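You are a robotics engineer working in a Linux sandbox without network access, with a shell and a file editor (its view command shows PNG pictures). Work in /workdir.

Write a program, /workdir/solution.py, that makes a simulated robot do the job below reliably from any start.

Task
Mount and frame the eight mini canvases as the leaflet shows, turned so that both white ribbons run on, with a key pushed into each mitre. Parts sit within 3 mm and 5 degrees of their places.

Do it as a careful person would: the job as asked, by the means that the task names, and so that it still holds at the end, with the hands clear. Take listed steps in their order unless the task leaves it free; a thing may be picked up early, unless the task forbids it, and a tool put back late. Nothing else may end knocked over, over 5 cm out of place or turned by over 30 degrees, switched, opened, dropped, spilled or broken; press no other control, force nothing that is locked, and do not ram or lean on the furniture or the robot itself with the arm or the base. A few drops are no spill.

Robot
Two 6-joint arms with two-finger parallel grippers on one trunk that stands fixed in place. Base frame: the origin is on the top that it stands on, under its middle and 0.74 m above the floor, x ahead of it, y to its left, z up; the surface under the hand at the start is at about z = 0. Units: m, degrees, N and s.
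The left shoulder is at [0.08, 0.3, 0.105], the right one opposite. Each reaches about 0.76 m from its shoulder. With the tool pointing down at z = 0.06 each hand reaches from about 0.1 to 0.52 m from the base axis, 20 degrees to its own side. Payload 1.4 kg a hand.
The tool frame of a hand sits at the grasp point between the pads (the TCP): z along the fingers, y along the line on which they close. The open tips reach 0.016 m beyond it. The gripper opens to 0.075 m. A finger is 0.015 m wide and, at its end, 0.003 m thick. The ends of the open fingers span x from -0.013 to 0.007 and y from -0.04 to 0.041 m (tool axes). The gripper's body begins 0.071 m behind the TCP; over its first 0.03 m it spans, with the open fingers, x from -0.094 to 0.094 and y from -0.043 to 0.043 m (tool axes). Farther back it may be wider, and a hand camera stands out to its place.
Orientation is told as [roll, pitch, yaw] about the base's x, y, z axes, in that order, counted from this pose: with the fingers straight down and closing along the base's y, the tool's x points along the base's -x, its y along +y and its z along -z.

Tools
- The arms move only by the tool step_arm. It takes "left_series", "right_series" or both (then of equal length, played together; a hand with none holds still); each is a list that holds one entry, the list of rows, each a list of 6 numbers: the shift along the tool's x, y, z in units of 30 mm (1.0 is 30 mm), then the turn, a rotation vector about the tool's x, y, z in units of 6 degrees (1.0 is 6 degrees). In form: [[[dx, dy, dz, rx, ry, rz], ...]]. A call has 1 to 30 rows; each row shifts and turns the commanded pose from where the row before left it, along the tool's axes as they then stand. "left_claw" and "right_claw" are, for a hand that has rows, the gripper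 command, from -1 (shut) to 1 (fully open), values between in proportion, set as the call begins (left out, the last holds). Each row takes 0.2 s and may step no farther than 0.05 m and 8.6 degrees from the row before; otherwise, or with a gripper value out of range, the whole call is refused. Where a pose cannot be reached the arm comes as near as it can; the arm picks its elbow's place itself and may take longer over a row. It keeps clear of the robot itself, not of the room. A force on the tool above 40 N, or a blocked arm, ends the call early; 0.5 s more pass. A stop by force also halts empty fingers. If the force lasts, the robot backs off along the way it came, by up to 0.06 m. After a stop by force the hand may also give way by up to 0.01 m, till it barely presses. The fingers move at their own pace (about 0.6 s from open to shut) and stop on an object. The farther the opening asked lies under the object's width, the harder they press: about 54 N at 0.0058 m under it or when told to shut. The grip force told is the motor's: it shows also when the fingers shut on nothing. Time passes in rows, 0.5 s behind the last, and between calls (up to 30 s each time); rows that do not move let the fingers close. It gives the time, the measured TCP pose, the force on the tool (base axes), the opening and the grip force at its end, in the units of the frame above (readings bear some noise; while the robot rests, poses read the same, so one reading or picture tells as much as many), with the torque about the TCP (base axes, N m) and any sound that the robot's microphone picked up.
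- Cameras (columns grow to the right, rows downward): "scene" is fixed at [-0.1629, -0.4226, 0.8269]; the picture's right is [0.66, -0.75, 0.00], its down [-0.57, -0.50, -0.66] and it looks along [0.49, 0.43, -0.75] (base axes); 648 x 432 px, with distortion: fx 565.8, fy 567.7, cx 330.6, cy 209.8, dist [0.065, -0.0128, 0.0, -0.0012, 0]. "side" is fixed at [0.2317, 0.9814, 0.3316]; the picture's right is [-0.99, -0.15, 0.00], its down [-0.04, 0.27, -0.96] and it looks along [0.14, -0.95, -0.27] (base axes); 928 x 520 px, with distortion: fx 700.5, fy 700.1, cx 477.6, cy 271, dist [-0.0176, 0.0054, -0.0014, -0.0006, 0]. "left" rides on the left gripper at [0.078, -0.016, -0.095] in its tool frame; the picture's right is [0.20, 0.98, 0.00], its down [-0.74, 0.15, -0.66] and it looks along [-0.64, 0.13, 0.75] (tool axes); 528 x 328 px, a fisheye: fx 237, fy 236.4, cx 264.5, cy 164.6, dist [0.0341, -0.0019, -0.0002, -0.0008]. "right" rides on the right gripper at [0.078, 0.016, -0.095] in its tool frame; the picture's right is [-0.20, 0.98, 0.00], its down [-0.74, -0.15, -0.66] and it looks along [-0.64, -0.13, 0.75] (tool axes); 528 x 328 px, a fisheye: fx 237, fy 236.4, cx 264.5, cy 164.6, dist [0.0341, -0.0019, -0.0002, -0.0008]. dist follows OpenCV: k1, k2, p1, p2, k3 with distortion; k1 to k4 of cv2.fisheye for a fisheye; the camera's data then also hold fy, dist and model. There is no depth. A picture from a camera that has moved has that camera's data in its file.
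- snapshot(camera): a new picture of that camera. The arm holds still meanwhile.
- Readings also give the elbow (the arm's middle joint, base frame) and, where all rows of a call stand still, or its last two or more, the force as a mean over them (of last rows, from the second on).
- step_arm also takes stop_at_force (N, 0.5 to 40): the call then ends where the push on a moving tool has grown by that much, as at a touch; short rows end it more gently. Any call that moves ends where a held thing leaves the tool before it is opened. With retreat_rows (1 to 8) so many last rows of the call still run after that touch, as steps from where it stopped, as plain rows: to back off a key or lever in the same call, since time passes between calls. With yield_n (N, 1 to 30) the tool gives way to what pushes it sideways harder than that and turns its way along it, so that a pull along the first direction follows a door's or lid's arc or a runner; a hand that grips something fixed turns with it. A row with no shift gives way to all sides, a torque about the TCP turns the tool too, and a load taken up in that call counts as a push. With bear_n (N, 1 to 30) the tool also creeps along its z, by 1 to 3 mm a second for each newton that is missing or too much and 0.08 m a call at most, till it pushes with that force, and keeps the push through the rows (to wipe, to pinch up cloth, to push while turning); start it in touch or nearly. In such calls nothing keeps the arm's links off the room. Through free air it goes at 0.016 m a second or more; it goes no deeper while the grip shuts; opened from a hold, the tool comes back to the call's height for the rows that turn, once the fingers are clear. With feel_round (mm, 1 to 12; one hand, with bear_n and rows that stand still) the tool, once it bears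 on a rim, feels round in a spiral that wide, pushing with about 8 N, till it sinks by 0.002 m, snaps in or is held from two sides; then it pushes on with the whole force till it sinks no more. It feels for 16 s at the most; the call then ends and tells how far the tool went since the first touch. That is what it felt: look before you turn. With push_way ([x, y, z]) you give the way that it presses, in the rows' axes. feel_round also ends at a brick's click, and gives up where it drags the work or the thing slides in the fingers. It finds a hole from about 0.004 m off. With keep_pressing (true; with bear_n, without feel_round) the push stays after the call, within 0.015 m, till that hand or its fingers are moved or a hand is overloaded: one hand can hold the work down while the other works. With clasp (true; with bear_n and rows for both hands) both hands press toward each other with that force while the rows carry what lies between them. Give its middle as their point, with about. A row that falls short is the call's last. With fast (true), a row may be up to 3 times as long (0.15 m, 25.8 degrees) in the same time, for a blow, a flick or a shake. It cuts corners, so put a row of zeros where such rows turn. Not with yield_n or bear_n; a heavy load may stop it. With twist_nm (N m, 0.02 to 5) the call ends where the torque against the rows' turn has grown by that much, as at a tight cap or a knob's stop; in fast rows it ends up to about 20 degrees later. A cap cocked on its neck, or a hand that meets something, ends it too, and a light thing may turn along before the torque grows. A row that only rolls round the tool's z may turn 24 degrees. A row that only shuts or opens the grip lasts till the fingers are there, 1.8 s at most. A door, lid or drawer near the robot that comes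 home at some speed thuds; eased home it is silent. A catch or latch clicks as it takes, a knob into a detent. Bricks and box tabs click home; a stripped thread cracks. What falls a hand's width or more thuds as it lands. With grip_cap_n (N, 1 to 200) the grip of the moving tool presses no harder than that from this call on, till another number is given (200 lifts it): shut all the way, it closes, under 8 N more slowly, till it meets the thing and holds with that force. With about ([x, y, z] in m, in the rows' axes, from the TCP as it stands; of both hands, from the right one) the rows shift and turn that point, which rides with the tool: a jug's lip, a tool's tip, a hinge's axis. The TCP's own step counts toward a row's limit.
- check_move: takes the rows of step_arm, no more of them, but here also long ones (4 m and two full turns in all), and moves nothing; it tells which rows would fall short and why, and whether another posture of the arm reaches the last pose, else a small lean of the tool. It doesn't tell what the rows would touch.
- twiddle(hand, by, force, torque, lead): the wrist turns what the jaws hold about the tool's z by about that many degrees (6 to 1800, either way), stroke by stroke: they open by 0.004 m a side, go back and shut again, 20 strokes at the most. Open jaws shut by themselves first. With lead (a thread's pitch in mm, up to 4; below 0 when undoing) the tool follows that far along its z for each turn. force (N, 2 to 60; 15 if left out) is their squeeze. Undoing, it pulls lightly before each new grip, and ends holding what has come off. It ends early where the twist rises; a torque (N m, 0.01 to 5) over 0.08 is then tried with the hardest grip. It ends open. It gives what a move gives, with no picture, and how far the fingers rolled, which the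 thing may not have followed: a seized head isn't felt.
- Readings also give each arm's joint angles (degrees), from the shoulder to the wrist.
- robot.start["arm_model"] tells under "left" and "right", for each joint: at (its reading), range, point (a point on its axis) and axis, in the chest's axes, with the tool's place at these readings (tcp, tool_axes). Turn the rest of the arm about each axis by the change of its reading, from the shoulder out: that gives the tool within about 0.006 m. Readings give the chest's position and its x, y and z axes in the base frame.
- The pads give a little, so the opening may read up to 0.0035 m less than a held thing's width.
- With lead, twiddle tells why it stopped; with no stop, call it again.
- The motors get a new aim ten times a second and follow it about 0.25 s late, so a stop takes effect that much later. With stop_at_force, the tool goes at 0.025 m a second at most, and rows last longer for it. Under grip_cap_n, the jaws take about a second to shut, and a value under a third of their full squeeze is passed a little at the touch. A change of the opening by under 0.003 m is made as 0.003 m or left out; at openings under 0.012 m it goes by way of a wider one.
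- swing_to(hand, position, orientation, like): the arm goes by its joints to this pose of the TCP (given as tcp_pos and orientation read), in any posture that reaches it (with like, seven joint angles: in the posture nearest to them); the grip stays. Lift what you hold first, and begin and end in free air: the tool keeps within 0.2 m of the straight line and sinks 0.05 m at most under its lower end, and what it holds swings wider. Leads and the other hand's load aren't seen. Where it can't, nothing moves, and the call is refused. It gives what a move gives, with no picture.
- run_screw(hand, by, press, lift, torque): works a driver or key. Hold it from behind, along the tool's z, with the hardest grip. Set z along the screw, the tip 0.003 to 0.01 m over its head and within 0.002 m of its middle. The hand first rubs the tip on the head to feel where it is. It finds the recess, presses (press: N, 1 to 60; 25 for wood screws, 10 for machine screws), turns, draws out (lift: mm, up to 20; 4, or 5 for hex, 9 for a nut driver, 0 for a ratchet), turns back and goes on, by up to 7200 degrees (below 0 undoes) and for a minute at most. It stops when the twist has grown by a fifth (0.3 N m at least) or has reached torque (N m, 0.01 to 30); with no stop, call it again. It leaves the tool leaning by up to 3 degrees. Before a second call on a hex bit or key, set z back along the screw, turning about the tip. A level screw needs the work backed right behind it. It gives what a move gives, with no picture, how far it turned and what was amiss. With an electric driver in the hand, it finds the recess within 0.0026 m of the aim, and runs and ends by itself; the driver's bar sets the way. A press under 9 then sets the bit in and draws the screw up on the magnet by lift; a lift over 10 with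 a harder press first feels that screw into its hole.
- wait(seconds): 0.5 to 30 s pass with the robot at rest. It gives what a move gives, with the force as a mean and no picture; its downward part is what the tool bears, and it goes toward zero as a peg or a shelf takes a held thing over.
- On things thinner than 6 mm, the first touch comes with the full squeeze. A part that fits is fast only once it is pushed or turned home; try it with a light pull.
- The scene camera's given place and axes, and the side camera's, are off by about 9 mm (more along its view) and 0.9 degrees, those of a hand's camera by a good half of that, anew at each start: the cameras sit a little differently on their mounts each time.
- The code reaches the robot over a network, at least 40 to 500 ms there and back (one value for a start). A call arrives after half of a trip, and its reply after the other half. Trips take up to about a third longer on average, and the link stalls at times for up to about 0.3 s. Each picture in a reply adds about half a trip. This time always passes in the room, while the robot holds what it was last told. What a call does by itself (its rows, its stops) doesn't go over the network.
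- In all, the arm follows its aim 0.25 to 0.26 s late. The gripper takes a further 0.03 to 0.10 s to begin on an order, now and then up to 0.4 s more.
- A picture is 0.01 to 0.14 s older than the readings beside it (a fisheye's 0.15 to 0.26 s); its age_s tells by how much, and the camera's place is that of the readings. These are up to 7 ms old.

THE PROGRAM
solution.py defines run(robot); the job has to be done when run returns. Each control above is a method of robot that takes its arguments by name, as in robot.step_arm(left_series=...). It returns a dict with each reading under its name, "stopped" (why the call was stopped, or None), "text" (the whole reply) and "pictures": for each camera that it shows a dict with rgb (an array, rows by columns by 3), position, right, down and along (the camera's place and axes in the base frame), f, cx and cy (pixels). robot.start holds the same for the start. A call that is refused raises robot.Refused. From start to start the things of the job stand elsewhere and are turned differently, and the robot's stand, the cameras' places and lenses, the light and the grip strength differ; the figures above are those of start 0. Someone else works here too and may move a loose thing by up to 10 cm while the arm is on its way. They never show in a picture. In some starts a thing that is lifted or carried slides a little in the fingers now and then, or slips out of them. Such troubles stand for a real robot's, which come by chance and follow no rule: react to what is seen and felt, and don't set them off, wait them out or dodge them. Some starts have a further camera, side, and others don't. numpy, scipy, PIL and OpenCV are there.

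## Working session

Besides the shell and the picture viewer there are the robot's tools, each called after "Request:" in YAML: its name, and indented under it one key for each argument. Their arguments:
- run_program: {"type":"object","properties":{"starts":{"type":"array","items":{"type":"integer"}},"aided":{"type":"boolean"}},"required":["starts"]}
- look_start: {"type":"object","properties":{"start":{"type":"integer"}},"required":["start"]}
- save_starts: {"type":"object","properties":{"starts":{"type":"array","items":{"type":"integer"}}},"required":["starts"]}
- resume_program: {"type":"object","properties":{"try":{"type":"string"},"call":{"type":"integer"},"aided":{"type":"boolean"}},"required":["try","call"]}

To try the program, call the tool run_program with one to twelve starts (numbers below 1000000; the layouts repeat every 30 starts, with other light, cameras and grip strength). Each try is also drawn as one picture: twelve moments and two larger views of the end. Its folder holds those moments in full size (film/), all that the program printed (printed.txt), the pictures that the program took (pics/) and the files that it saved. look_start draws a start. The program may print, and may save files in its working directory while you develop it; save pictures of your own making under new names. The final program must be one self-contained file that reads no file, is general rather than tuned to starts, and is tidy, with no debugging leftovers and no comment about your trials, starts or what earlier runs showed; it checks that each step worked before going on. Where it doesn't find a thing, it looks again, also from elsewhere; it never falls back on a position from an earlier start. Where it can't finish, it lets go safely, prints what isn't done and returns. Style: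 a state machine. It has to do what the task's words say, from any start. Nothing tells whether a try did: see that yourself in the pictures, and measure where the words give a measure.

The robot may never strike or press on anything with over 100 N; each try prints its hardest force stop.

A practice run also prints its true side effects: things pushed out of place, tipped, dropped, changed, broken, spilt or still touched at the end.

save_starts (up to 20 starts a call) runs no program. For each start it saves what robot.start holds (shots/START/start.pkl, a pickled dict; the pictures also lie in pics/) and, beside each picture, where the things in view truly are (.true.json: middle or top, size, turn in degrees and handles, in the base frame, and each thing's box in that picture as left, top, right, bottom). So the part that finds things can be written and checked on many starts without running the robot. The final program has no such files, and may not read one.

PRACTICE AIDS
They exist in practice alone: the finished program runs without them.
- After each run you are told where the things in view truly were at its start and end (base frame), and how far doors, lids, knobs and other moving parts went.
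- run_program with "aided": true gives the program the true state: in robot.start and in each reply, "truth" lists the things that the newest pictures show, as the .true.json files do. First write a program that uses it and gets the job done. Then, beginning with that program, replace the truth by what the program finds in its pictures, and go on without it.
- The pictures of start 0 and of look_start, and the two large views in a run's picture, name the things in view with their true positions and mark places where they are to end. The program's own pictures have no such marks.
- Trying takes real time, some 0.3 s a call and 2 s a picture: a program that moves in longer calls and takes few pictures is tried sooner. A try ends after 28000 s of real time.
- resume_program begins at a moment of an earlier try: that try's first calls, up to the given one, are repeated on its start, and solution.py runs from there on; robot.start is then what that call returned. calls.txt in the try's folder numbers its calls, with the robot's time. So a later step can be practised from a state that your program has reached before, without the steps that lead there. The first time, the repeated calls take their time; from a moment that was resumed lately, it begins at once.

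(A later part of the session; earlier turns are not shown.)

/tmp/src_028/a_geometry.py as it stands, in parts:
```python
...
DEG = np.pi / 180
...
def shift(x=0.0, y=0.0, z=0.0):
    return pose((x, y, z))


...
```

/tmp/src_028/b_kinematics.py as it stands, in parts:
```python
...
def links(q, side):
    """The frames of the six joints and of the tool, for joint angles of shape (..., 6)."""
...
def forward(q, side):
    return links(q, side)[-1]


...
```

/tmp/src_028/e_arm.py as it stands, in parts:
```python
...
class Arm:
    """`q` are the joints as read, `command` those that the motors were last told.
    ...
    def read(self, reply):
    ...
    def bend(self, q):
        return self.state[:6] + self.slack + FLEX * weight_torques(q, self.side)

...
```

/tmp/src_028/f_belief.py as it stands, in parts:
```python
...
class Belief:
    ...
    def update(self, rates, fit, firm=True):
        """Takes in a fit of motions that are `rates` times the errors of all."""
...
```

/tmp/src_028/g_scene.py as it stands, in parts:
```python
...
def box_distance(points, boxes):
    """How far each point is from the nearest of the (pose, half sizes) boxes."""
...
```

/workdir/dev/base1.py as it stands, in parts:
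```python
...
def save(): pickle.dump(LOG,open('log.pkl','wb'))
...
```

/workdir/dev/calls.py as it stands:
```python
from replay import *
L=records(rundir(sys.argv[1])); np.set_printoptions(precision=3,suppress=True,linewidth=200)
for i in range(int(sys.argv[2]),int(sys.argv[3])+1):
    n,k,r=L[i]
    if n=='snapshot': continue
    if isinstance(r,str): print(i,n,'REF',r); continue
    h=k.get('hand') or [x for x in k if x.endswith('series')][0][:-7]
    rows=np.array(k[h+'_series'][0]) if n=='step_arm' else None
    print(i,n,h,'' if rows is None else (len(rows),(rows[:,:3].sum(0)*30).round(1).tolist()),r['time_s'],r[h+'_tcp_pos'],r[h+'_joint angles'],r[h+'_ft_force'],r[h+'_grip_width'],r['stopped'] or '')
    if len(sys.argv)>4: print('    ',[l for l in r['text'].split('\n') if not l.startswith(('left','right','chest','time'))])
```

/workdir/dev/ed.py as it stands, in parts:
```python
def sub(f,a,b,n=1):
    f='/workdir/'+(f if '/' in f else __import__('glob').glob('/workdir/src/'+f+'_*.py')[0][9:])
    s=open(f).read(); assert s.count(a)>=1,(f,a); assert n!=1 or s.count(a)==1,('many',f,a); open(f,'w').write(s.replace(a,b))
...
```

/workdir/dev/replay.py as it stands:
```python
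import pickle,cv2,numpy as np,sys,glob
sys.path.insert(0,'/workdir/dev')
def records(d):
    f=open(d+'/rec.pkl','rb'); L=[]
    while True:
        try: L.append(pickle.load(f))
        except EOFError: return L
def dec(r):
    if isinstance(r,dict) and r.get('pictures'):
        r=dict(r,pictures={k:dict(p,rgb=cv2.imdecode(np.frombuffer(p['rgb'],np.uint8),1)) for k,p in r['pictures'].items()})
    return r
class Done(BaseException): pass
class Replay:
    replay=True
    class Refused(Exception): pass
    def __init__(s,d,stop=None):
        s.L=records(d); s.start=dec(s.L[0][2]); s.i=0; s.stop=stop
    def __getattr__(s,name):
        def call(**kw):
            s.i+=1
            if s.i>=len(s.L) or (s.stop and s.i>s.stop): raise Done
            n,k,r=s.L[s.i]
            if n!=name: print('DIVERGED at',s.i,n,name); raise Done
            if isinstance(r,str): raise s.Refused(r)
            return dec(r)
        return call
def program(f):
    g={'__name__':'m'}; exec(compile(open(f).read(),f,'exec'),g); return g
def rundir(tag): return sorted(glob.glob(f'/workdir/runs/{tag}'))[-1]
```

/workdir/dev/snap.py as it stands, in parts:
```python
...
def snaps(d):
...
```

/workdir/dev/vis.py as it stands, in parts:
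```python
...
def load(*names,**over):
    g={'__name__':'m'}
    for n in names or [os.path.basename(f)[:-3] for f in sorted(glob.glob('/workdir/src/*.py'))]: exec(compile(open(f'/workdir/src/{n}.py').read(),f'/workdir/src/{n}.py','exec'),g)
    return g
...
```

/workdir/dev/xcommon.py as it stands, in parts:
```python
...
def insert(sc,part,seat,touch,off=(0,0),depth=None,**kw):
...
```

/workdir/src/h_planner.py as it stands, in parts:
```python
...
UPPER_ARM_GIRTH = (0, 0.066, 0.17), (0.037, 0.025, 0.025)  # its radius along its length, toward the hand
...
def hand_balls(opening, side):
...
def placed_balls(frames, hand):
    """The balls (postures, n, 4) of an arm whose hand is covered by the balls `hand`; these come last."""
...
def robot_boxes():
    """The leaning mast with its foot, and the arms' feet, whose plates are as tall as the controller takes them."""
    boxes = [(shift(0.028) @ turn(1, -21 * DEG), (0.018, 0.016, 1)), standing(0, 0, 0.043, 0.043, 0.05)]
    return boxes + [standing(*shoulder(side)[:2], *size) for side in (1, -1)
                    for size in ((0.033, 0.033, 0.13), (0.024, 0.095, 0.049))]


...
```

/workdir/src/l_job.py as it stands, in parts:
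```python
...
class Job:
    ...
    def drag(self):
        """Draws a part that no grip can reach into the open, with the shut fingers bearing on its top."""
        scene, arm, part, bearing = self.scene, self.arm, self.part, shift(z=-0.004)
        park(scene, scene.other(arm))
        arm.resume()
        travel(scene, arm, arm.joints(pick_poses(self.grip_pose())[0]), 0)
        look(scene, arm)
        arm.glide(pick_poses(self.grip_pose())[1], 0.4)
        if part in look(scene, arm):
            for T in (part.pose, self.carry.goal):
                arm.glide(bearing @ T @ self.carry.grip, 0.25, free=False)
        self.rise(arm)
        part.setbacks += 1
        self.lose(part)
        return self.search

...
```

```bash
cd /workdir/dev; export OMP_NUM_THREADS=1 OPENBLAS_NUM_THREADS=1; cat resume.py; cat ed.py; ls -t /tmp/*.py 2>/dev/null | head; tail -30 ../solution.py | cut -c1-200
```

```text
"""resume.py tag call state [extra.py] : solution.py that goes on from a snapshot of an earlier run (needs its snaps.pkl)"""
from replay import *
import base64,zlib
tag,call,state=sys.argv[1],int(sys.argv[2]),sys.argv[3]
d=rundir(tag); S=pickle.load(open(d+'/snaps.pkl','rb')); st=S[call]; L=records(d); start=dec(L[0][2])
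start={k:v for k,v in start.items() if k not in('text','arm_model')}
start['pictures']={k:dict(p,rgb=np.zeros_like(p['rgb'])) for k,p in start['pictures'].items() if k in('left','right')}
blob=base64.b85encode(zlib.compress(pickle.dumps((st,start)))).decode()
src=''.join(open(f).read().rstrip('\n')+'\n\n\n' for f in sorted(glob.glob('/workdir/src/*.py')))
src+='''
import base64,zlib,pickle
_ST,_START=pickle.loads(zlib.decompress(base64.b85decode(%r)))
def _main(robot):
    robot.start=_START; st=_ST; j=Job(robot); sc=j.scene
    sc.belief.covariance=st['cov'].copy(); sc.board.pose=st['board']; sc.leaflet_places=st['leaf']; arms={a.name:a for a in sc.arms}
    for a,v in zip(sc.arms,st['arms']): vars(a).update(v)
    for p,(T,seat,h) in zip(sc.parts,st['parts']):
        p.pose,p.seat,p.holder=T,seat,arms.get(h)
        if h: arms[h].load=p
    for p,r in zip(sc.parts,st.get('rolls',[])): p.lay(r)
    j.survey=sv=Survey(sc); sv.bare[:]=sv.map[...,1]<sc.board.pose[1,3]+.33
    j.part=None if st['part'] is None else sc.parts[st['part']]
    j.carry=Carry(0,arms[st['arm']],st['grip'],None if st['seat'] is None else sc.board.pose@st['seat'],st['seat'])
    j.stage=[p for p in sc.parts if p.seat is None][0].kind; j.looks_left=6
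    if 'prepare' in globals(): prepare(j)
    j.wake=getattr(j,%r); j.run()
'''%(blob,state)
if len(sys.argv)>4: src+=open(sys.argv[4]).read()
src+=open('/workdir/dev/hooks.py').read()+open('/workdir/dev/harness.py').read()
open('/workdir/solution.py','w').write(src); compile(src,'s','exec'); print(d,st['stack'],len(src))
def sub(f,a,b,n=1):
    f='/workdir/'+(f if '/' in f else __import__('glob').glob('/workdir/src/'+f+'_*.py')[0][9:])
    s=open(f).read(); assert s.count(a)>=1,(f,a); assert n!=1 or s.count(a)==1,('many',f,a); open(f,'w').write(s.replace(a,b))
def between(f,a,b,new):
    f='/workdir/'+(f if '/' in f else __import__('glob').glob('/workdir/src/'+f+'_*.py')[0][9:])
    s=open(f).read(); i=s.index(a); j=s.index(b,i) if b else len(s); open(f,'w').write(s[:i]+new+s[j:])
/tmp/x.py
/tmp/t.py
/tmp/ex.py
/tmp/m4.py
/tmp/w1.py
/tmp/e1.py
/tmp/m3.py
/tmp/m2.py
/tmp/m1.py
/tmp/k2.py
        if s.f is None: return
        name, kw, r = e
        if isinstance(r, dict) and r.get('pictures'):
            r = dict(r, pictures={k: dict(p, rgb=cv2.imencode('.png', np.ascontiguousarray(p['rgb']))[1].tobytes()) for k, p in r['pictures'].items()})
        _pk.dump((name, kw, r), s.f); s.f.flush()
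    def __getattr__(s, name):
        def call(**kw):
            s.n += 1
            try: r = getattr(s.robot, name)(**kw)
            except s.Refused as e:
                s.put((name, kw, str(e))); LOG('REFUSED', name, str(e)[:200]); raise
            s.put((name, kw, r)); s.t = r.get('time_s', s.t)
            for k in r:
                if 'leant' in k: LOG('ALARM', k)
            return r
        return call
_R = None; _out = None
def LOG(*a):
    global _out
    line = '[%d %.0fs] ' % (_R.n, _R.t) + ' '.join(str(x) for x in a)
    if getattr(_R.robot, 'replay', 0) is True: print(line); return
    _out = _out or open('out.txt', 'w')
    _out.write(line + '\n'); _out.flush()
def MMD(v): return np.array2string(np.asarray(v) * np.repeat([1e3, 1 / DEG], 3), precision=2, suppress_small=True, floatmode='fixed', separator=' ')
def run(robot):
    global _R
    _R = _Rec(robot)
    try: _main(_R)
    except Exception:
        LOG(_tb.format_exc()); print(_tb.format_exc()[-300:])
```

```bash
cd /workdir/dev; cat /tmp/ex.py; echo ----; grep -n "j.wake=" ../solution.py; head -14 ../runs/029_start185/out.txt | cut -c1-200
```

```text
def prepare(j):
    p=j.scene.parts[7]; j.dropped.add(p); j.survey.want(np.array([.17,-.21]),.08)
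_oi=Job.inspect
Job.inspect=lambda j: None
----
2720:    j.wake=getattr(j,'search'); j.run()
[5 464s] search -> search missing yell 
[7 466s] search -> search missing yell 
[9 469s] search -> search missing yell 
[11 471s] search -> search missing yell 
[13 473s] search -> search missing yell 
[15 476s] search -> search missing yell 
[15 476s] choose -> search  
[17 480s] search -> search missing yell 
[21 496s] search -> search missing yell 
[23 500s] search -> search missing yell 
[25 508s] search -> search missing yell 
[27 512s] search -> search missing yell 
[29 518s]    found yellow canvas (0.065 -0.388 0.000 y144 t1) fallen roll 0
[29 518s] search -> search missing  
```

```bash
cd /workdir/dev; export OMP_NUM_THREADS=1 OPENBLAS_NUM_THREADS=1; python - <<'E'
from ed import *
sub('l','self.part, shift(z=-0.004)','self.part, shift(z=-0.007)')
E
python resume.py 028_start185 228 search /tmp/ex.py
```

```text
/workdir/runs/028_start185 ['take_in', 'search'] 345453
```

Request:
resume_program:
  try: "028_start185"
  call: 228

```text
start 185: the program ran to its end; ended at 627 s after 76 calls; force stops 1, the hardest at 49 N; side effects: none; picture: runs/030_start185/film.png
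truly, at the start (base frame, m): long frame bar middle [0.464, -0.331, 0.01], turned -91.0 degrees; long frame bar middle [0.51, -0.291, 0.01], turned 90.0 degrees; short frame bar middle [0.167, -0.054, 0.01], turned -11.0 degrees; short frame bar middle [0.322, -0.588, 0.01], turned 174.0 degrees; bow-tie key middle [0.125, -0.137, 0.009], turned -71.0 degrees; bow-tie key middle [0.078, -0.54, 0.009], turned -111.0 degrees; bow-tie key middle [0.294, -0.124, 0.009], turned 77.0 degrees; bow-tie key middle [0.125, -0.348, 0.009], turned 119.0 degrees; purple mini canvas middle [0.469, -0.603, 0.008], turned 64.0 degrees; blue mini canvas middle [0.423, -0.019, 0.008], turned -88.0 degrees; teal mini canvas middle [0.407, -0.705, 0.008], turned 176.0 degrees; green mini canvas middle [0.132, -0.203, 0.008], turned 51.0 degrees; pink mini canvas middle [0.395, -0.1, 0.008], turned -99.0 degrees; red mini canvas middle [0.245, -0.689, 0.008], turned -68.0 degrees; orange mini canvas middle [0.5, -0.064, 0.008], turned 48.0 degrees; yellow mini canvas middle [0.038, -0.46, 0.008], turned 145.0 degrees
truly, at the end (base frame, m): long frame bar middle [0.464, -0.331, 0.01], turned -91.0 degrees; long frame bar middle [0.51, -0.291, 0.01], turned 90.0 degrees; short frame bar middle [0.167, -0.054, 0.01], turned -11.0 degrees; short frame bar middle [0.322, -0.588, 0.01], turned 174.0 degrees; bow-tie key middle [0.125, -0.137, 0.009], turned -71.0 degrees; bow-tie key middle [0.078, -0.54, 0.009], turned -111.0 degrees; bow-tie key middle [0.294, -0.124, 0.009], turned 77.0 degrees; bow-tie key middle [0.125, -0.348, 0.009], turned 119.0 degrees; purple mini canvas middle [0.352, -0.227, 0.03], turned -90.0 degrees; blue mini canvas middle [0.352, -0.292, 0.03],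 turned -90.0 degrees; teal mini canvas middle [0.353, -0.358, 0.03], turned -90.0 degrees; green mini canvas middle [0.352, -0.422, 0.03], turned -90.0 degrees; pink mini canvas middle [0.287, -0.228, 0.03], turned -90.0 degrees; red mini canvas middle [0.287, -0.293, 0.03], turned -90.0 degrees; orange mini canvas middle [0.287, -0.357, 0.03], turned -90.0 degrees; yellow mini canvas middle [0.287, -0.422, 0.03], turned -90.0 degrees
The step 'drag' was cut short: Interrupted("stopped in row 9 (right hand): the force on the tool passed its limit at 49 N (the readings are from after the stop) (hand on the robot's body); the commanded pose is now the measured one")
Not done: long bar, long bar, short bar, short bar, key, key, key, key
```

```bash
cd /workdir/dev; export OMP_NUM_THREADS=1 OPENBLAS_NUM_THREADS=1; cat ../runs/030_start185/out.txt | cut -c1-220 | sed -n 12,50p; python calls.py 030_start185 29 60 | cut -c1-260
```

```text
[14 491s] choose -> drag yellow canvas (0.058 -0.396 0.001 y142 t2) right cost 0.63 pitch 0 STAGE (0.058 -0.441 0.001 y142 t2) sb4 (10s)
[22 521s] !! drag Interrupted stopped in row 9 (right hand): the force on the tool passed its limit at 49 N (the readings are from after the stop) (hand on the robot's body); the c
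[25 525s] recover -> search  
[25 525s] choose -> drag yellow canvas (0.056 -0.395 -0.001 y142 t1) right cost 0.61 pitch 0 STAGE (0.056 -0.440 -0.001 y142 t1) sb5 (8s)
[33 548s]    LOST yellow canvas False
[33 548s] drag -> search  
[35 551s]    found yellow canvas (0.055 -0.407 -0.000 y144 t0) fallen roll 0
[35 551s] search -> search missing  
[35 551s] choose -> approach yellow canvas (0.055 -0.407 -0.000 y144 t0) right cost 2.55 pitch 26 STAGE (0.126 -0.472 0.003 y139 t0) sb6 
[38 561s] approach -> descend [  0.10  -0.62 -47.51  -0.05   0.39  -0.08] 
[44 568s] descend -> grip [-0.33  0.06  0.47 -0.19 -0.04  0.09] 
[45 571s] grip -> lift 0.0496 
[47 574s] lift -> bring  
[49 581s] bring -> set_down yellow canvas (0.128 -0.452 0.042 y-112 t0) right cost 1.07 pitch 26 STAGE (0.128 -0.452 0.003 y-112 t0) sb6 
[53 589s] set_down -> choose  
[53 589s] choose -> approach yellow canvas (0.122 -0.451 0.000 y-99 t0) right cost 0.15 pitch 10 seat (0.289 -0.421 0.022 y-90 t0) sb6 
[56 593s] approach -> descend [ -0.14   0.01 -51.62   0.03   0.04   0.02] 
[58 597s] descend -> grip [-0.02  0.93 -0.83  0.07  0.05 -0.05] 
[59 600s] grip -> lift 0.0492 
[61 602s] lift -> bring  
[63 606s] bring -> aim yellow canvas (0.287 -0.421 0.063 y-90 t0) right cost 0.01 pitch 11 seat (0.289 -0.421 0.022 y-90 t0) sb6 
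[70 615s] aim -> ease_in [-0.16 -0.97  6.18 -0.69  0.34  0.01] m0 n1 [-0.2  0.8  1.6] 
[70 615s] ease_in -> press [-0.16 -0.97  6.18 -0.69  0.34  0.01] m0 n0 [-0.2  0.8  1.6] 
[72 618s]    push [ 0.  0. -3.] [ 0.04 -0.30 -0.51 -0.15  0.12 -0.01] [ 2.3 -1.3  5. ]
[72 618s] press -> release [ 0.04 -0.30 -0.51 -0.15  0.12 -0.01] m0 n0 [ 2.3 -1.3  5. ] 
[75 623s] release -> choose [ 0.05 -0.45 -0.48 -0.13  0.04 -0.01] m0 n0 [ 0.8  0.2 -2. ] 
[75 623s] choose -> inspect  
[75 623s] inspect -> None pu0.4/0.4 bl0.5/0.3 te0.7/0.1 gr0.5/0.1 pi0.5/0.8 re0.5/0.5 or0.5/0.2 ye0.7/0.1 
29 step_arm right (6, [-0.0, -3.4, 34.1]) 539.3 [-0.0, -0.4092, 0.0511] [-126.4, -27.6, 0.0, 141.6, 62.4, 92.4, 32.0] [0.2, -0.9, 0.4] 0.0 
31 step_arm right (7, [0.0, -1.2, 21.7]) 542.2 [-0.0005, -0.4083, 0.0363] [-126.8, -26.6, 0.0, 144.6, 58.7, 92.2, 31.2] [0.7, -0.3, 11.5] 0.0 
32 step_arm right (12, [-24.5, 51.1, -4.2]) 545.5 [-0.0041, -0.455, 0.0288] [-118.6, -16.1, 0.0, 139.9, 52.3, 93.5, 39.8] [0.8, 2.8, -0.1] 0.0 
33 step_arm right (9, [2.2, -7.3, -54.3]) 548.1 [-0.0021, -0.4529, 0.0765] [-118.3, -19.1, 0.0, 130.7, 65.0, 93.7, 40.2] [-0.8, 0.6, -2.7] 0.0 
34 step_arm right (10, [64.4, 178.0, -10.6]) 551.4 [0.0981, -0.6144, 0.1098] [-98.7, 12.1, 0.0, 98.7, 71.9, 74.8, 77.1] [-0.2, 4.5, -1.8] 0.012 
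36 swing_to right  557.5 [0.0979, -0.6148, 0.1104] [-98.7, 12.1, 0.0, 98.6, 72.0, 74.8, 77.2] [0.5, 0.3, -0.3] 0.012 
37 step_arm right (13, [18.2, -186.1, 52.2]) 561.0 [0.0273, -0.4366, 0.0695] [-107.3, 4.0, 0.0, 121.6, 76.9, 88.6, 6.8] [-1.2, -3.7, 0.0] 0.075 
39 step_arm right (6, [-8.8, 9.1, 30.4]) 563.9 [0.0329, -0.4258, 0.0432] [-106.8, 3.9, 0.0, 128.2, 70.3, 88.4, 7.4] [-1.9, -2.3, -0.1] 0.075 
41 step_arm right (3, [0.8, 2.0, -7.6]) 565.9 [0.0344, -0.4264, 0.0434] [-106.2, 3.9, 0.0, 128.1, 70.3, 88.3, 7.6] [-0.3, 0.2, -1.7] 0.075 
43 step_arm right (5, [1.6, -0.5, 31.3]) 568.4 [0.0367, -0.419, 0.0251] [-106.5, 4.4, 0.0, 132.3, 65.4, 88.0, 7.5] [-1.0, -0.1, 1.4] 0.075 
45 step_arm right (3, [-0.2, -3.5, -5.0]) 571.2 [0.0365, -0.419, 0.0251] [-106.5, 4.4, 0.0, 132.3, 65.4, 88.0, 7.5] [0.5, -0.1, 0.9] 0.0496 
46 step_arm right (9, [21.3, 3.8, -52.6]) 573.8 [0.0355, -0.4268, 0.05] [-105.8, 0.5, 0.0, 128.6, 70.6, 88.3, 8.0] [0.4, 6.5, -19.2] 0.0494 
48 step_arm right (25, [-81.3, 42.1, -26.0]) 581.3 [0.1238, -0.4597, 0.0675] [-45.1, 3.9, 0.0, 123.0, 72.8, 105.7, -32.2] [-2.2, 0.6, -1.1] 0.0492 
50 step_arm right (9, [-19.7, 1.9, 50.4]) 584.8 [0.1211, -0.4603, 0.0275] [-45.6, 8.5, 0.0, 128.4, 63.2, 105.9, -32.6] [1.2, 1.1, 4.0] 0.0492 
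51 step_arm right (3, [3.0, 0.3, -9.1]) 586.2 [0.1216, -0.4608, 0.0266] [-45.6, 8.6, 0.0, 128.4, 62.9, 106.0, -32.6] [0.8, 0.3, -0.1] 0.0553 
52 step_arm right (8, [20.3, -0.8, -52.9]) 588.7 [0.1233, -0.4599, 0.0759] [-45.1, 3.6, 0.0, 121.6, 75.1, 105.9, -32.3] [-0.2, -0.4, -1.9] 0.0553 
54 swing_to right  591.2 [0.1231, -0.4602, 0.0757] [-45.2, 3.6, 0.0, 121.6, 75.0, 105.9, -32.3] [-0.3, 0.2, 0.4] 0.0553 
55 step_arm right (6, [-3.4, -0.8, 2.7]) 593.3 [0.124, -0.4612, 0.0759] [-51.1, -9.9, 0.0, 127.1, 68.0, 97.8, -41.1] [2.2, -1.7, 0.9] 0.0654 
57 step_arm right (9, [6.4, -1.0, 54.0]) 596.8 [0.114, -0.4602, 0.0252] [-52.9, -7.4, 0.0, 137.2, 55.1, 98.2, -42.9] [1.1, 0.2, 1.5] 0.0654 
59 step_arm right (3, [-3.0, 2.2, -5.7]) 599.7 [0.114, -0.4591, 0.0255] [-52.8, -7.4, 0.0, 137.2, 55.4, 98.2, -42.8] [-0.6, -0.3, 0.6] 0.0492 
60 step_arm right (9, [6.6, 0.3, -56.9]) 602.4 [0.1143, -0.4564, 0.0741] [-52.2, -11.5, 0.0, 128.9, 68.2, 98.1, -42.2] [-0.7, -0.3, -2.4] 0.0492 
```

```bash
cd /workdir/dev; export OMP_NUM_THREADS=1 OPENBLAS_NUM_THREADS=1; python calls.py 030_start185 14 28 t | cut -c1-330; sed -n 1,206p ../src/e_arm.py
```

```text
15 swing_to right  503.0 [0.241, -0.5373, 0.178] [-31.9, 2.3, 0.0, 97.1, 81.7, 113.1, -91.4] [1.1, -0.6, 0.6] 0.012 
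     []
16 step_arm right (30, [210.5, -1.7, 40.8]) 510.0 [0.0299, -0.4973, 0.1508] [-91.6, -19.7, 0.0, 114.6, 70.4, 97.8, -2.7] [0.6, -1.9, 2.2] 0.0 
     []
17 step_arm right (15, [80.5, -62.9, 50.3]) 513.8 [0.0031, -0.4058, 0.0892] [-127.2, -32.1, 0.0, 135.0, 71.3, 91.1, 29.8] [0.3, -2.2, 1.7] 0.0 
     []
19 step_arm right (7, [-8.7, 2.3, 41.1]) 516.7 [0.0048, -0.4022, 0.072] [-127.2, -30.1, 0.0, 138.1, 68.7, 91.5, 30.1] [-3.4, 3.5, 31.3] 0.0 
     []
21 step_arm right (12, [3.2, -0.9, 24.9]) 519.8 [0.0032, -0.4014, 0.0727] [-126.4, -30.2, 0.0, 137.9, 68.9, 92.7, 30.7] [-4.9, 1.3, 20.9] 0.0009 stopped in row 9 (right hand): the force on the tool passed its limit at 49 N (the readings are from after the stop) (hand on the robot's body); the commanded pose is now the measured o
     ['stops so far: 1, the hardest at 49 N', "stopped in row 9 (right hand): the force on the tool passed its limit at 49 N (the readings are from after the stop) (hand on the robot's body); the commanded pose is now the measured one"]
22 swing_to right  520.9 [0.0023, -0.4018, 0.0752] [-126.6, -30.7, 0.0, 137.6, 69.1, 92.8, 30.6] [-0.5, 0.7, 6.3] 0.0004 
     ['stops so far: 1, the hardest at 49 N']
23 swing_to left  522.0 [0.2806, 0.303, 0.2594] [-0.2, -30.3, 0.0, 101.0, 68.8, 90.6, -0.5] [0.1, -0.2, -1.9] 0.0116 
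     ['stops so far: 1, the hardest at 49 N']
24 swing_to right  523.1 [0.0023, -0.4018, 0.0754] [-126.6, -30.8, 0.0, 137.5, 69.2, 92.8, 30.6] [-0.5, 0.4, 3.8] 0.0002 
     ['stops so far: 1, the hardest at 49 N']
25 step_arm right (7, [-0.8, 0.9, -44.7]) 525.4 [0.0052, -0.4007, 0.1141] [-125.9, -30.8, 0.0, 128.8, 78.3, 92.9, 31.3] [0.1, 0.2, -1.8] 0.0 
     ['stops so far: 1, the hardest at 49 N']
26 swing_to right  534.9 [0.0041, -0.4021, 0.1149] [-125.8, -30.9, 0.0, 128.6, 78.1, 92.9, 31.3] [0.0, 0.4, 0.0] 0.0 
     ['stops so far: 1, the hardest at 49 N']
27 step_arm right (4, [-2.6, 9.8, 34.3]) 536.6 [0.0022, -0.4082, 0.0839] [-125.9, -29.1, 0.0, 134.9, 70.6, 92.4, 32.3] [-0.5, 0.5, 1.0] 0.0 
     ['stops so far: 1, the hardest at 49 N']
# --------------------------------------------------------------------------------------
# An arm: where its tool truly is, and how to drive its soft, sticky joints
# --------------------------------------------------------------------------------------

BACKLASH = np.array([0.17, 0.07, 0.04, 0.07, 0.14, 0.08]) * DEG
FLEX = np.array([0, 0.06, 0, 0.35, 0.8, 0]) * DEG  # beyond the encoders, per N m
DRIFT = spread(0.45, 0.11)  # what the calibration leaves over; it changes with the posture
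NUDGE_YIELD = np.array([0.8, 1.0, 1.0, 0.8, 0.65, 0.9])  # how much of a push beyond the friction is followed
READING_NOISE = spread(0.08, 0.06)
ROW_SHIFT, ROW_TURN = 0.048, 8.3 * DEG
PAD_GIVE = 0.0006  # by how much the opening reads under the width of what is held
ARRIVAL = 0.025  # how far from its goal a move through free air may end


class Interrupted(Exception):
    """A move was stopped or refused."""


class NoWay(Interrupted):
    """No clear way to a place was found; nothing has moved."""


class Arm:
    """`q` are the joints as read, `command` those that the motors were last told.

    The true tool pose follows from the readings by the calibration `state`: joint offsets,
    then small motions of the arm's foot, of the tool, and a drift that fades as the arm moves.
    """

    def __init__(self, robot, name, belief):
        self.robot, self.name, self.belief = robot, name, belief
        self.side = 1 if name == "left" else -1
        self.state = np.zeros(24)
        self.state[[8, 10, 12, 14, 16]] = -1.8 * MM, -1.0 * DEG, -1.1 * MM, -1.3 * MM, -0.2 * DEG
        self.slack = np.zeros(6)
        self.trailing, self.breakaway = np.ones((2, 6)), np.ones((2, 6))
        self.read(robot.start)
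        self.command = self.q
        self.load = None
        self.nominal_mount = inv(forward(self.q, self.side)) @ Picture(robot.start["pictures"][name]).pose
        self.mount = self.nominal_mount
        prior = block_diag(np.diag((np.array([0.5, 0.4, 0.4, 3, 1.6, 2.6]) * DEG) ** 2),
                           spread((5, 5, 2.5), (0.2, 0.35, 0.01)), spread(0.4, 0.15), DRIFT)
        tie = np.eye(24)
        tie[6:9, :6] = -jacobian(self.q, self.side)[:3]
        belief.add(self, tie @ prior @ tie.T)

    def read(self, reply):
        rotation = Rotation.from_euler("xyz", reply[self.name + "_orientation"], degrees=True).as_matrix()
        told = np.delete(reply[self.name + "_joint angles"], 2) * DEG
        T = forward(told, self.side)
        gap = np.r_[reply[self.name + "_tcp_pos"] - T[:3, 3], to_vector(pose(rotation=rotation) @ DOWN @ inv(T))[3:]]
        rates = jacobian(told, self.side)
        self.q = told + rates.T @ np.linalg.solve(rates @ rates.T + READING_NOISE / (0.04 * DEG) ** 2, gap)
        self.opening, self.squeeze = reply[self.name + "_grip_width"], reply[self.name + "_gripper_force"]
        self.force = np.array(reply[self.name + "_ft_force"])

    def finger_gap(self):
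        return max(self.opening, 0) + PAD_GIVE * (self.load is not None)

    def has_dropped(self):
        return self.load is not None and self.opening < 0.004

    # Calibration

    def correct(self, change):
        self.state += change

    def foot(self):
        return pose(shoulder(self.side)) @ from_vector(self.state[6:12]) @ pose(-shoulder(self.side))

    def bend(self, q):
        return self.state[:6] + self.slack + FLEX * weight_torques(q, self.side)

    def tool(self, q=None):
        """The true tool pose at these readings (the present ones if none are given)."""
        q = self.q if q is None else q
        return self.foot() @ forward(q + self.bend(q), self.side) @ from_vector(self.state[12:18] + self.state[18:])

    def joints(self, T):
        """The readings at which the tool is truly at T (..., 4, 4)."""
        q = backward(inv(self.foot()) @ T @ inv(from_vector(self.state[12:18] + self.state[18:])), self.side)
        return q - self.bend(q - self.state[:6])

    def camera(self, q=None):
        return self.tool(q) @ self.mount

    def sensitivity(self):
        """How the tool moves, in its own axes, with each number of the calibration."""
        T = self.tool()
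        to_tool = block_diag(T[:3, :3].T, T[:3, :3].T)
        return np.hstack([to_tool @ jacobian(self.q + self.state[:6], self.side),
                          carry_over(inv(T) @ pose(shoulder(self.side))), np.eye(6), np.eye(6)])

    # Driving

    def friction(self, q):
        """How far each joint trails its command."""
        band = np.tile(np.array([0.42, 0.35, 1.15, 1.3, 1.05, 0.88]) * DEG, np.shape(q)[:-1] + (1,))
        band[..., 1] += 0.14 * DEG * abs(weight_torques(q, self.side)[..., 1])
        return band

    def send(self, commands, opening=None, **options):
        """Plays joint commands, one a row; steps that are too long take several rows."""
        rows, before = [], self.q
        for start, end in itertools.pairwise([self.command, *commands]):
            step = to_vector(inv(forward(start, self.side)) @ forward(end, self.side))
            n = int(max(np.linalg.norm(step[:3]) / ROW_SHIFT, np.linalg.norm(step[3:]) / ROW_TURN)) + 1
            for a, b in itertools.pairwise(np.linspace(start, end, n + 1)):
                step = to_vector(inv(forward(a, self.side)) @ forward(b, self.side))
                rows.append(np.r_[step[:3] / 0.03, step[3:] / (6 * DEG)].tolist())
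        if opening is not None:
            options[self.name + "_claw"] = float(min(2 * opening / FULL_OPENING - 1, 1))
        for first in range(0, len(rows), 30):
            try:
                reply = self.robot.step_arm(**{self.name + "_series": [rows[first:first + 30]]}, **options)
            except self.robot.Refused as refusal:
                self.resume()
                raise Interrupted(str(refusal)) from refusal
            self.read(reply)
            if reply["stopped"] or "out of reach" in reply["text"] or self.has_dropped():
                self.moved(before)
                self.resume()
                raise Interrupted(reply["stopped"] or "the arm fell short or lost its load")
        self.command = commands[-1]
        self.moved(before)

    def moved(self, before):
        travel, drift = self.q - before, slice(self.block.stop - 6, self.block.stop)
        slack, self.slack = self.slack, np.clip(self.slack - travel, -BACKLASH, BACKLASH)
        kept = 0.97 * np.exp(-np.linalg.norm(travel) / (40 * DEG))
        self.state[18:] *= kept
        self.belief.fade(drift, kept, DRIFT)
        play = self.sensitivity()[:, :6] * np.minimum(0.4 * abs(travel) + 0.2 * abs(self.slack - slack), 0.4 * BACKLASH)
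        self.belief.covariance[drift, drift] += play @ play.T

    def follow(self, waypoints, pace=1.0, opening=None, free=True):
        """Goes through joint waypoints, each joint's command leading by its friction, and eases to a stop."""
        path = np.array([self.q, *waypoints])
        if np.isnan(path).any():
            raise NoWay
        tools = forward(path, self.side)
        shifts = np.linalg.norm(np.diff(tools[:, :3, 3], axis=0), axis=1) / 0.036
        turns = abs(np.diff(path, axis=0) / (np.array([6, 5, 6, 6, 6, 7.4]) * DEG)).max(1)
        rows = np.r_[0, np.cumsum(np.maximum(shifts, turns) / pace + 1e-6)]
        times = np.linspace(0, 1, int(np.ceil(rows[-1] * 1.15)) + 2)[1:]
        ramp = min(0.5, 2.0 / len(times))
        progress = np.where(times < 1 - ramp, times, 1 - ramp / 2 - (1 - times) ** 2 / (2 * ramp)) / (1 - ramp / 2)
        path = np.stack([np.interp(progress * rows[-1], rows, joint) for joint in path.T], 1)
        lead, slack, leads = np.zeros(6), self.slack, []
        for step in np.diff(np.vstack([self.q, path]), axis=0):
            lead = np.clip(lead + step / (0.2 * DEG), -1, 1)
            slack = np.clip(slack - step, -BACKLASH, BACKLASH)
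            leads.append(lead)
        band = self.friction(path)
        commands = path + leads * band * np.where(np.array(leads) > 0, *self.trailing)
        commands = np.clip(commands, JOINT_LOW + 0.3 * DEG, JOINT_HIGH - 0.3 * DEG)
        self.send([*commands, commands[-1]], opening)
        self.slack = slack
        if free and np.linalg.norm((forward(self.q, self.side) - tools[-1])[:3, 3]) > ARRIVAL:
            self.resume()
            raise Interrupted("something is in the way")
        if free:
            for way, sign in enumerate((1, -1)):
                trailed = np.clip(sign * (self.command - self.q) / band[-1], 0.3, 1.8)
                self.trailing[way] += 0.25 * (lead * sign == 1) * (trailed - self.trailing[way])

    def nudge(self, change):
        """Moves joints by a fraction of their friction, with a short push; it learns how hard that has to be."""
        before, band, signs = self.q, self.friction(self.q), np.sign(change)
        push = signs * (band * np.where(change > 0, *self.breakaway) + abs(change) / NUDGE_YIELD)
        self.send([before, before + push, before + push, before])
        missing = signs * (change - (self.q - before)) / NUDGE_YIELD / band
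        for way, sign in enumerate((1, -1)):
            self.breakaway[way] += (signs == sign) * np.clip(0.5 * missing, -0.08, 0.12)
        self.breakaway = np.clip(self.breakaway, 0.6, 1.7)

    def line(self, T, start=None):
        """Joint waypoints along the straight way to the true tool pose T."""
        start = self.tool() if start is None else start
        step = to_vector(inv(start) @ T)
        n = int(np.linalg.norm(step[:3]) / 0.008 + np.linalg.norm(step[3:]) / (5 * DEG)) + 1
        return self.joints(np.array([start @ from_vector(step * (i + 1) / n) for i in range(n)]))

    def glide(self, T, pace=0.5, opening=None, free=True):
        self.follow(self.line(T), pace, opening, free)

    def set_fingers(self, opening):
        """Moves the fingers while the joints rest without strain."""
        self.send([self.q] * 3, opening)

    def shut(self, force):
        """Shuts the fingers and waits till they press, also where the part turns between them meanwhile."""
        for _ in range(4):
            with contextlib.suppress(Interrupted):
                self.send([self.q] * 3, 0, grip_cap_n=force)
            if self.squeeze > 6:
                break

    def resume(self):
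        """Sets the motors' command, which is not told and which rows only add to, to where the arm is."""
        T, self.command = forward(self.q, self.side), self.q
        angles = Rotation.from_matrix((T @ DOWN)[:3, :3]).as_euler("xyz", degrees=True)
        with contextlib.suppress(self.robot.Refused):
            self.read(self.robot.swing_to(hand=self.name, position=T[:3, 3].tolist(), orientation=angles.tolist()))
            self.moved(self.command)
```

```bash
cd /workdir/dev; export OMP_NUM_THREADS=1 OPENBLAS_NUM_THREADS=1; cat > /tmp/t.py <<'E'
import sys; sys.path.insert(0,'/workdir/dev')
import glob,numpy as np
g={}
exec(''.join(open(f).read()+'\n' for f in sorted(glob.glob('/workdir/src/*.py'))),g); globals().update(g)
np.set_printoptions(precision=4,suppress=True,linewidth=200)
for name,q in [('hit',[-127.2,-30.1,138.1,68.7,91.5,30.1]),('hit2',[-126.4,-30.2,137.9,68.9,92.7,30.7]),('ok',[-125.9,-29.1,134.9,70.6,92.4,32.3]),('ok2',[-126.4,-27.6,141.6,62.4,92.4,32.0]),('ok3',[-126.8,-26.6,144.6,58.7,92.2,31.2])]:
    q=np.array([q])*DEG; hand=hand_balls(0.0,-1); fr=links(q,-1); b=placed_balls(fr,hand)[0,4:]
    print(name,forward(q[0],-1)[:3,3])
    for box in robot_boxes():
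        d=box_distance(b[:,:3],[box])-b[:,3]; i=d.argmin()
        if d[i]<.05: print('   ',box[0][:3,3],box[1],round(d[i],4),b[i], hand[i-7] if i>=7 else 'arm')
E
python /tmp/t.py; ls ../runs/030_start185/pics | head -30; sed -n 1,76p ../src/b_kinematics.py
```

```text
hit [ 0.0046 -0.4023  0.0721]
    [ 0.06  -0.3    0.065] (0.033, 0.033, 0.065) 0.0389 [-0.0226 -0.3752  0.158   0.032 ] [-0.02  -0.035 -0.085  0.032]
    [ 0.06   -0.3     0.0245] (0.024, 0.095, 0.0245) 0.0272 [ 0.0095 -0.4021  0.057   0.0014] [0.0056 0.0016 0.0148 0.0014]
hit2 [ 0.0033 -0.4015  0.0728]
    [ 0.06  -0.3    0.065] (0.033, 0.033, 0.065) 0.0395 [-0.0224 -0.3753  0.1595  0.032 ] [-0.02  -0.035 -0.085  0.032]
    [ 0.06   -0.3     0.0245] (0.024, 0.095, 0.0245) 0.0286 [ 0.008  -0.4011  0.0577  0.0014] [0.0056 0.0016 0.0148 0.0014]
ok [ 0.002  -0.4083  0.0837]
    [ 0.06  -0.3    0.065] (0.033, 0.033, 0.065) 0.0483 [-0.0234 -0.3809  0.17    0.032 ] [-0.02  -0.035 -0.085  0.032]
    [ 0.06   -0.3     0.0245] (0.024, 0.095, 0.0245) 0.0361 [ 0.0067 -0.4081  0.0685  0.0014] [0.0056 0.0016 0.0148 0.0014]
ok2 [-0.0003 -0.4093  0.0511]
    [ 0.06  -0.3    0.065] (0.033, 0.033, 0.065) 0.0392 [ 0.0901 -0.3922  0.1455  0.022 ] [ 0.083  0.017 -0.101  0.022]
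    [ 0.06   -0.3     0.0245] (0.024, 0.095, 0.0245) 0.0323 [ 0.0025 -0.4048  0.0528  0.0028] [ 0.0042 -0.0032 -0.002   0.0028]
ok3 [-0.0003 -0.408   0.0362]
    [ 0.06  -0.3    0.065] (0.033, 0.033, 0.065) 0.0355 [ 0.0894 -0.3905  0.1312  0.022 ] [ 0.083  0.017 -0.101  0.022]
    [ 0.06   -0.3     0.0245] (0.024, 0.095, 0.0245) 0.0309 [ 0.0054 -0.4103  0.0469  0.0033] [ 0.0037  0.0043 -0.011   0.0033]
266_right.json
266_right.png
268_right.json
268_right.png
270_right.json
270_right.png
274_right.json
274_right.png
276_right.json
276_right.png
281_right.json
281_right.png
286_right.json
286_right.png
288_right.json
288_right.png
297_right.json
297_right.png
299_right.json
299_right.png
304_right.json
304_right.png
307_right.json
307_right.png
310_right.json
310_right.png
312_right.json
312_right.png
314_right.json
314_right.png
# --------------------------------------------------------------------------------------
# The arms' kinematics. `side` is +1 for the left arm and -1 for the right one
# --------------------------------------------------------------------------------------

DOWN = turn(1, np.pi)  # the tool's axes at roll = pitch = yaw = 0
UPPER_ARM, FOREARM, FOREARM_DROP, WRIST = 0.264, 0.245, 0.06, 0.074
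WRIST_TO_TOOL = np.array([0.044, 0.0, 0.1663])
JOINT_AXES = (2, 1, 1, 1, 0, 2)
JOINT_STEPS = ((0, 0, 0), (0.02, 0, 0), (0, 0, UPPER_ARM), (-FOREARM_DROP, 0, FOREARM), (0, 0, WRIST), (0, 0, 0))
JOINT_LOW = np.array([-148, -88, 2, -88, 2, -118]) * DEG
JOINT_HIGH = np.array([173, 118, 175, 88, 178, 118]) * DEG


def shoulder(side):
    return np.array([0.06, 0.3 * side, 0.105])


def joint_signs(side):
    return np.array([-side, 1, 1, 1, -side, -side])


def links(q, side):
    """The frames of the six joints and of the tool, for joint angles of shape (..., 6)."""
    angles = (q - (0, 0, 0, 0, np.pi / 2, 0)) * joint_signs(side)
    T, frames = pose(shoulder(side)), []
    for j in range(6):
        T = T @ pose(JOINT_STEPS[j]) @ turn(JOINT_AXES[j], angles[..., j])
        frames.append(T)
    return frames + [T @ pose(WRIST_TO_TOOL)]


def forward(q, side):
    return links(q, side)[-1]


def backward(T, side):
    """Joint angles for tool poses of shape (..., 4, 4); NaN where the arm is too short."""
    R = T[..., :3, :3]
    wrist = T[..., :3, 3] - R @ WRIST_TO_TOOL - shoulder(side)
    heading = np.arctan2(wrist[..., 1], wrist[..., 0])
    M = turn(2, -heading)[..., :3, :3] @ R
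    lean = -np.arcsin(np.clip(M[..., 1, 2], -1, 1))
    pitch = np.arctan2(M[..., 0, 2], M[..., 2, 2]) % (2 * np.pi)
    rest = (turn(0, -lean) @ turn(1, -pitch))[..., :3, :3] @ M
    roll = np.arctan2(rest[..., 1, 0], rest[..., 0, 0])
    out = np.hypot(wrist[..., 0], wrist[..., 1]) - JOINT_STEPS[1][0] - WRIST * np.sin(pitch)
    up = wrist[..., 2] - WRIST * np.cos(pitch)
    lower = np.hypot(FOREARM, FOREARM_DROP)
    cosine = (out ** 2 + up ** 2 - UPPER_ARM ** 2 - lower ** 2) / (2 * UPPER_ARM * lower)
    bend = np.arccos(np.where(abs(cosine) < 1, cosine, np.nan))
    lift = np.arctan2(out, up) - np.arctan2(lower * np.sin(bend), UPPER_ARM + lower * np.cos(bend))
    elbow = bend + np.arctan2(FOREARM_DROP, FOREARM)
    return np.stack([-side * heading, lift, elbow, pitch - lift - elbow, np.pi / 2 - side * lean, -side * roll], -1)


def jacobian(q, side, point=None):
    """How a point of the hand (the TCP if none is given) shifts and turns with each joint."""
    frames = links(q, side)
    point = frames[-1][:3, 3] if point is None else point
    axes = np.array([f[:3, a] for f, a in zip(frames, JOINT_AXES)]) * joint_signs(side)[:, None]
    return np.hstack([np.cross(axes, point - np.array([f[:3, 3] for f in frames[:6]])), axes]).T


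def weight_torques(q, side):
    """Roughly what the arm's own weight puts on each joint (N m)."""
    frames = links(q, side)
    masses = ((1, (0, 0, 0.13), 1.2), (2, (-0.05, 0, 0.12), 1.0), (4, (0, 0, 0), 0.85), (6, (-0.035, 0, -0.09), 0.8))
    torques = np.zeros(np.shape(q))
    for link, centre, mass in masses:
        centre = frames[link][..., :3, :3] @ np.array(centre) + frames[link][..., :3, 3]
        for j in range(1, min(link, 5) + 1):
            lever, axis = centre - frames[j][..., :3, 3], frames[j][..., :3, JOINT_AXES[j]]
            torques[..., j] += 9.81 * mass * (lever[..., 0] * axis[..., 1] - lever[..., 1] * axis[..., 0])
    return torques * joint_signs(side)
```

```bash
cd /workdir/dev; export OMP_NUM_THREADS=1 OPENBLAS_NUM_THREADS=1; cat shots.py; python shots.py 030_start185 2 1.4 0,0,528,328 18 20 28 30; ls ../runs/030_start185/film
```

```text
"""shots.py rundir ncols scale x0,y0,x1,y1 call..."""
from replay import *
from vis import *
L=records(rundir(sys.argv[1])); crop=[int(v) for v in sys.argv[4].split(',')]; ims=[]
for c in map(int,sys.argv[5:]):
    while L[c][0]!='snapshot': c+=1
    p=list(dec(L[c][2])['pictures'].values())[0]
    ims.append(draw(p['rgb'],[],float(sys.argv[3]),crop,text=str(c)))
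tile(ims,int(sys.argv[2]),'/workdir/v/a.png')
00_446s.png
01_471s.png
02_471s.png
03_503s.png
04_535s.png
05_535s.png
06_564s.png
07_564s.png
08_594s.png
09_627s.png
10_627s.png
11_627s.png
```

View /workdir/v/a.png

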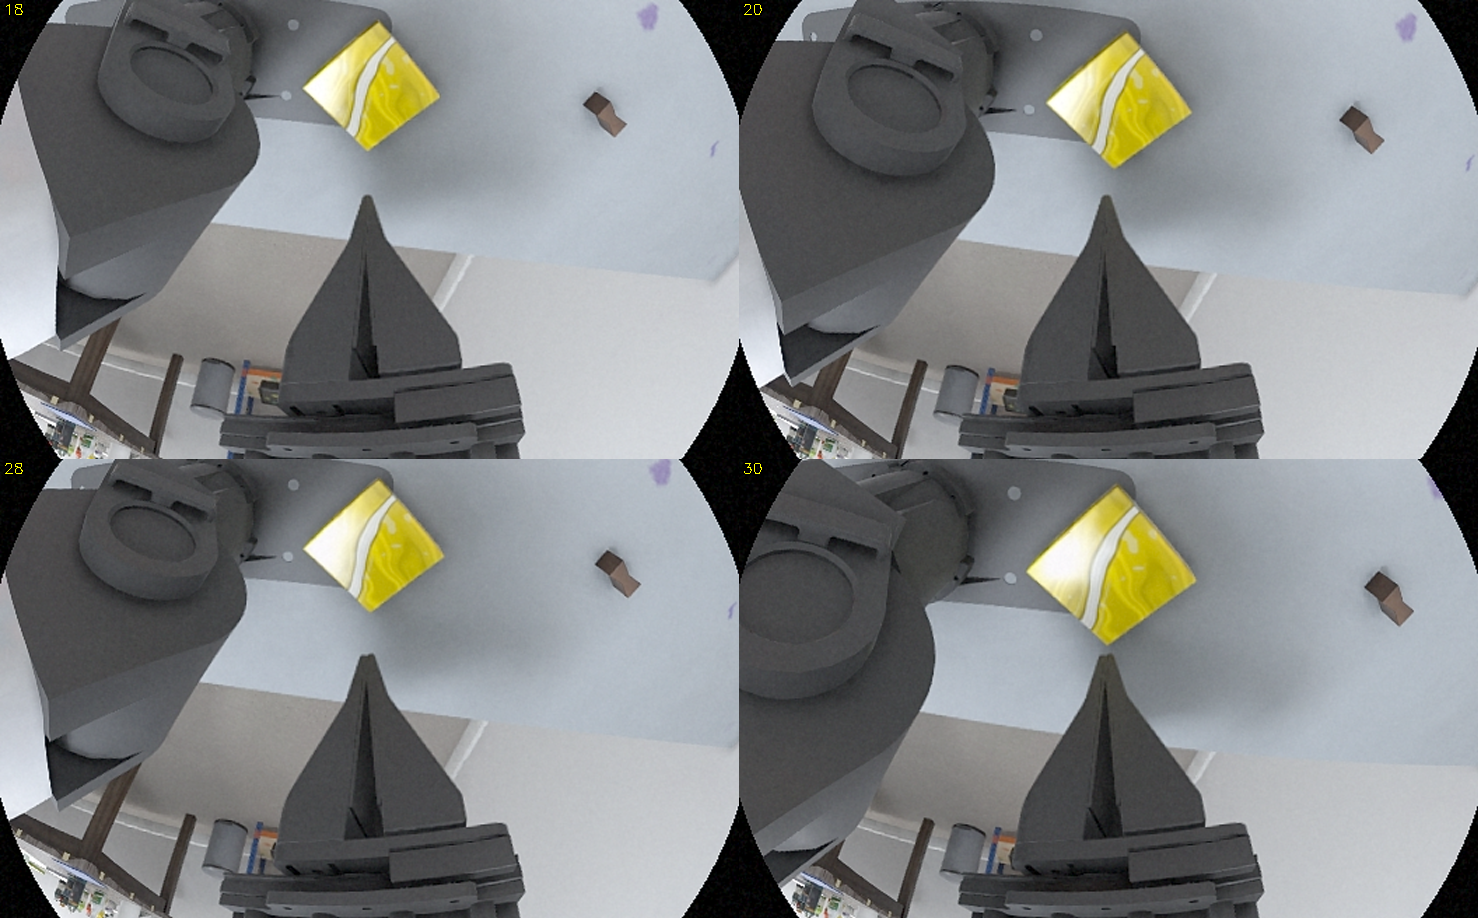

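```bash
cd /workdir/dev; export OMP_NUM_THREADS=1 OPENBLAS_NUM_THREADS=1; cat > /tmp/t.py <<'E'
import sys; sys.path.insert(0,'/workdir/dev')
import glob,pickle,numpy as np
g={}
exec(''.join(open(f).read()+'\n' for f in sorted(glob.glob('/workdir/src/*.py'))),g); globals().update(g)
np.set_printoptions(precision=4,suppress=True,linewidth=200)
st=pickle.load(open('/workdir/runs/028_start185/snaps.pkl','rb'))[228]
a=Arm.__new__(Arm); vars(a).update(st['arms'][1]); a.side=-1
print(np.degrees(a.state[:6]),a.state[6:])
for name,q in [('hit',[-127.2,-30.1,138.1,68.7,91.5,30.1]),('hit2',[-126.4,-30.2,137.9,68.9,92.7,30.7]),('ok',[-125.9,-29.1,134.9,70.6,92.4,32.3]),('ok2',[-126.4,-27.6,141.6,62.4,92.4,32.0]),('ok3',[-126.8,-26.6,144.6,58.7,92.2,31.2]),('ok029',[-127.0,-28.4,141.3,62.5,91.6,31.6])]:
  for true in (0,1):
    q0=np.array([q])*DEG; q1=q0+true*a.bend(q0); hand=hand_balls(0.0,-1); fr=links(q1,-1); b=placed_balls(fr,hand)[0,4:]
    loc=(b[:,:3]-fr[1][0,:3,3])@fr[1][0,:3,:3]
    along=np.clip(loc[:,2],0,.17); ua=np.linalg.norm(loc-along[:,None]*(0,0,1),axis=1)-np.interp(along,*UPPER_ARM_GIRTH)-b[:,3]
    i=ua.argmin(); l0=(b[:,:3]-fr[1][0,:3,3])@fr[0][0,:3,:3]
    print(name,true,forward(q1[0],-1)[:3,3],'upper',ua[i].round(4),loc[i],l0[i],hand[i-7])
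E
python /tmp/t.py; python - <<'E'
from PIL import Image
im=Image.open('/workdir/runs/030_start185/film/04_535s.png'); print(im.size)
a=Image.open('/workdir/start0/pics/000_side.png'); b=Image.open('/workdir/start0/pics/000_scene.png')
W=Image.new('RGB',(1800,1100)); W.paste(im.resize((im.width*900//im.width,im.height*900//im.width)),(0,0)); W.paste(a,(900,0)); W.paste(b,(900,540)); W.save('/workdir/v/a.png')
E
```

```text
[ 0.1435  0.275   0.6913  2.063  -0.5429  0.24  ] [ 0.012  -0.0011 -0.0042 -0.0041 -0.0245  0.     -0.0013 -0.0001 -0.0009  0.0016  0.0051  0.0001 -0.0002  0.      0.0001  0.0004 -0.0003  0.0002]
hit 0 [ 0.0046 -0.4023  0.0721] upper 0.0374 [ 0.1043 -0.0204  0.0008] [ 0.0898 -0.0204  0.053 ] [-0.02  -0.035 -0.085  0.032]
hit 1 [ 0.0133 -0.3939  0.0701] upper 0.0302 [ 0.0966 -0.0196  0.0032] [ 0.0822 -0.0196  0.0508] [-0.02  -0.035 -0.085  0.032]
hit2 0 [ 0.0033 -0.4015  0.0728] upper 0.0384 [ 0.1048 -0.0217  0.002 ] [ 0.0896 -0.0217  0.0545] [-0.02  -0.035 -0.085  0.032]
hit2 1 [ 0.0119 -0.3931  0.0707] upper 0.0312 [ 0.0972 -0.0209  0.0044] [ 0.082  -0.0209  0.0523] [-0.02  -0.035 -0.085  0.032]
ok 0 [ 0.002  -0.4083  0.0837] upper 0.0489 [ 0.1142 -0.0201  0.0109] [ 0.0945 -0.0201  0.065 ] [-0.02  -0.035 -0.085  0.032]
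ok 1 [ 0.0105 -0.3999  0.0815] upper 0.0415 [ 0.0838  0.0083 -0.0235] [0.0848 0.0083 0.0198] [-0.002  -0.0119 -0.043   0.009 ]
ok2 0 [-0.0003 -0.4093  0.0511] upper 0.0351 [ 0.1008 -0.0204 -0.0161] [ 0.0968 -0.0204  0.0325] [-0.02  -0.035 -0.085  0.032]
ok2 1 [ 0.0086 -0.4005  0.0489] upper 0.0268 [ 0.0928 -0.0196 -0.0138] [ 0.0888 -0.0196  0.0303] [-0.02  -0.035 -0.085  0.032]
ok3 0 [-0.0003 -0.408   0.0362] upper 0.0312 [0.0428 0.0778 0.0078] [0.0348 0.0778 0.0262] [ 0.083  0.017 -0.101  0.022]
ok3 1 [ 0.0089 -0.399   0.0341] upper 0.0228 [ 0.086  -0.0198 -0.0254] [ 0.0883 -0.0198  0.0154] [-0.02  -0.035 -0.085  0.032]
ok029 0 [-0.0008 -0.4113  0.0541] upper 0.0361 [ 0.1021 -0.0195 -0.0157] [ 0.0972 -0.0195  0.0348] [-0.02  -0.035 -0.085  0.032]
ok029 1 [ 0.0083 -0.4025  0.0517] upper 0.0278 [ 0.094  -0.0187 -0.0134] [ 0.0892 -0.0187  0.0324] [-0.02  -0.035 -0.085  0.032]
(640, 400)
```

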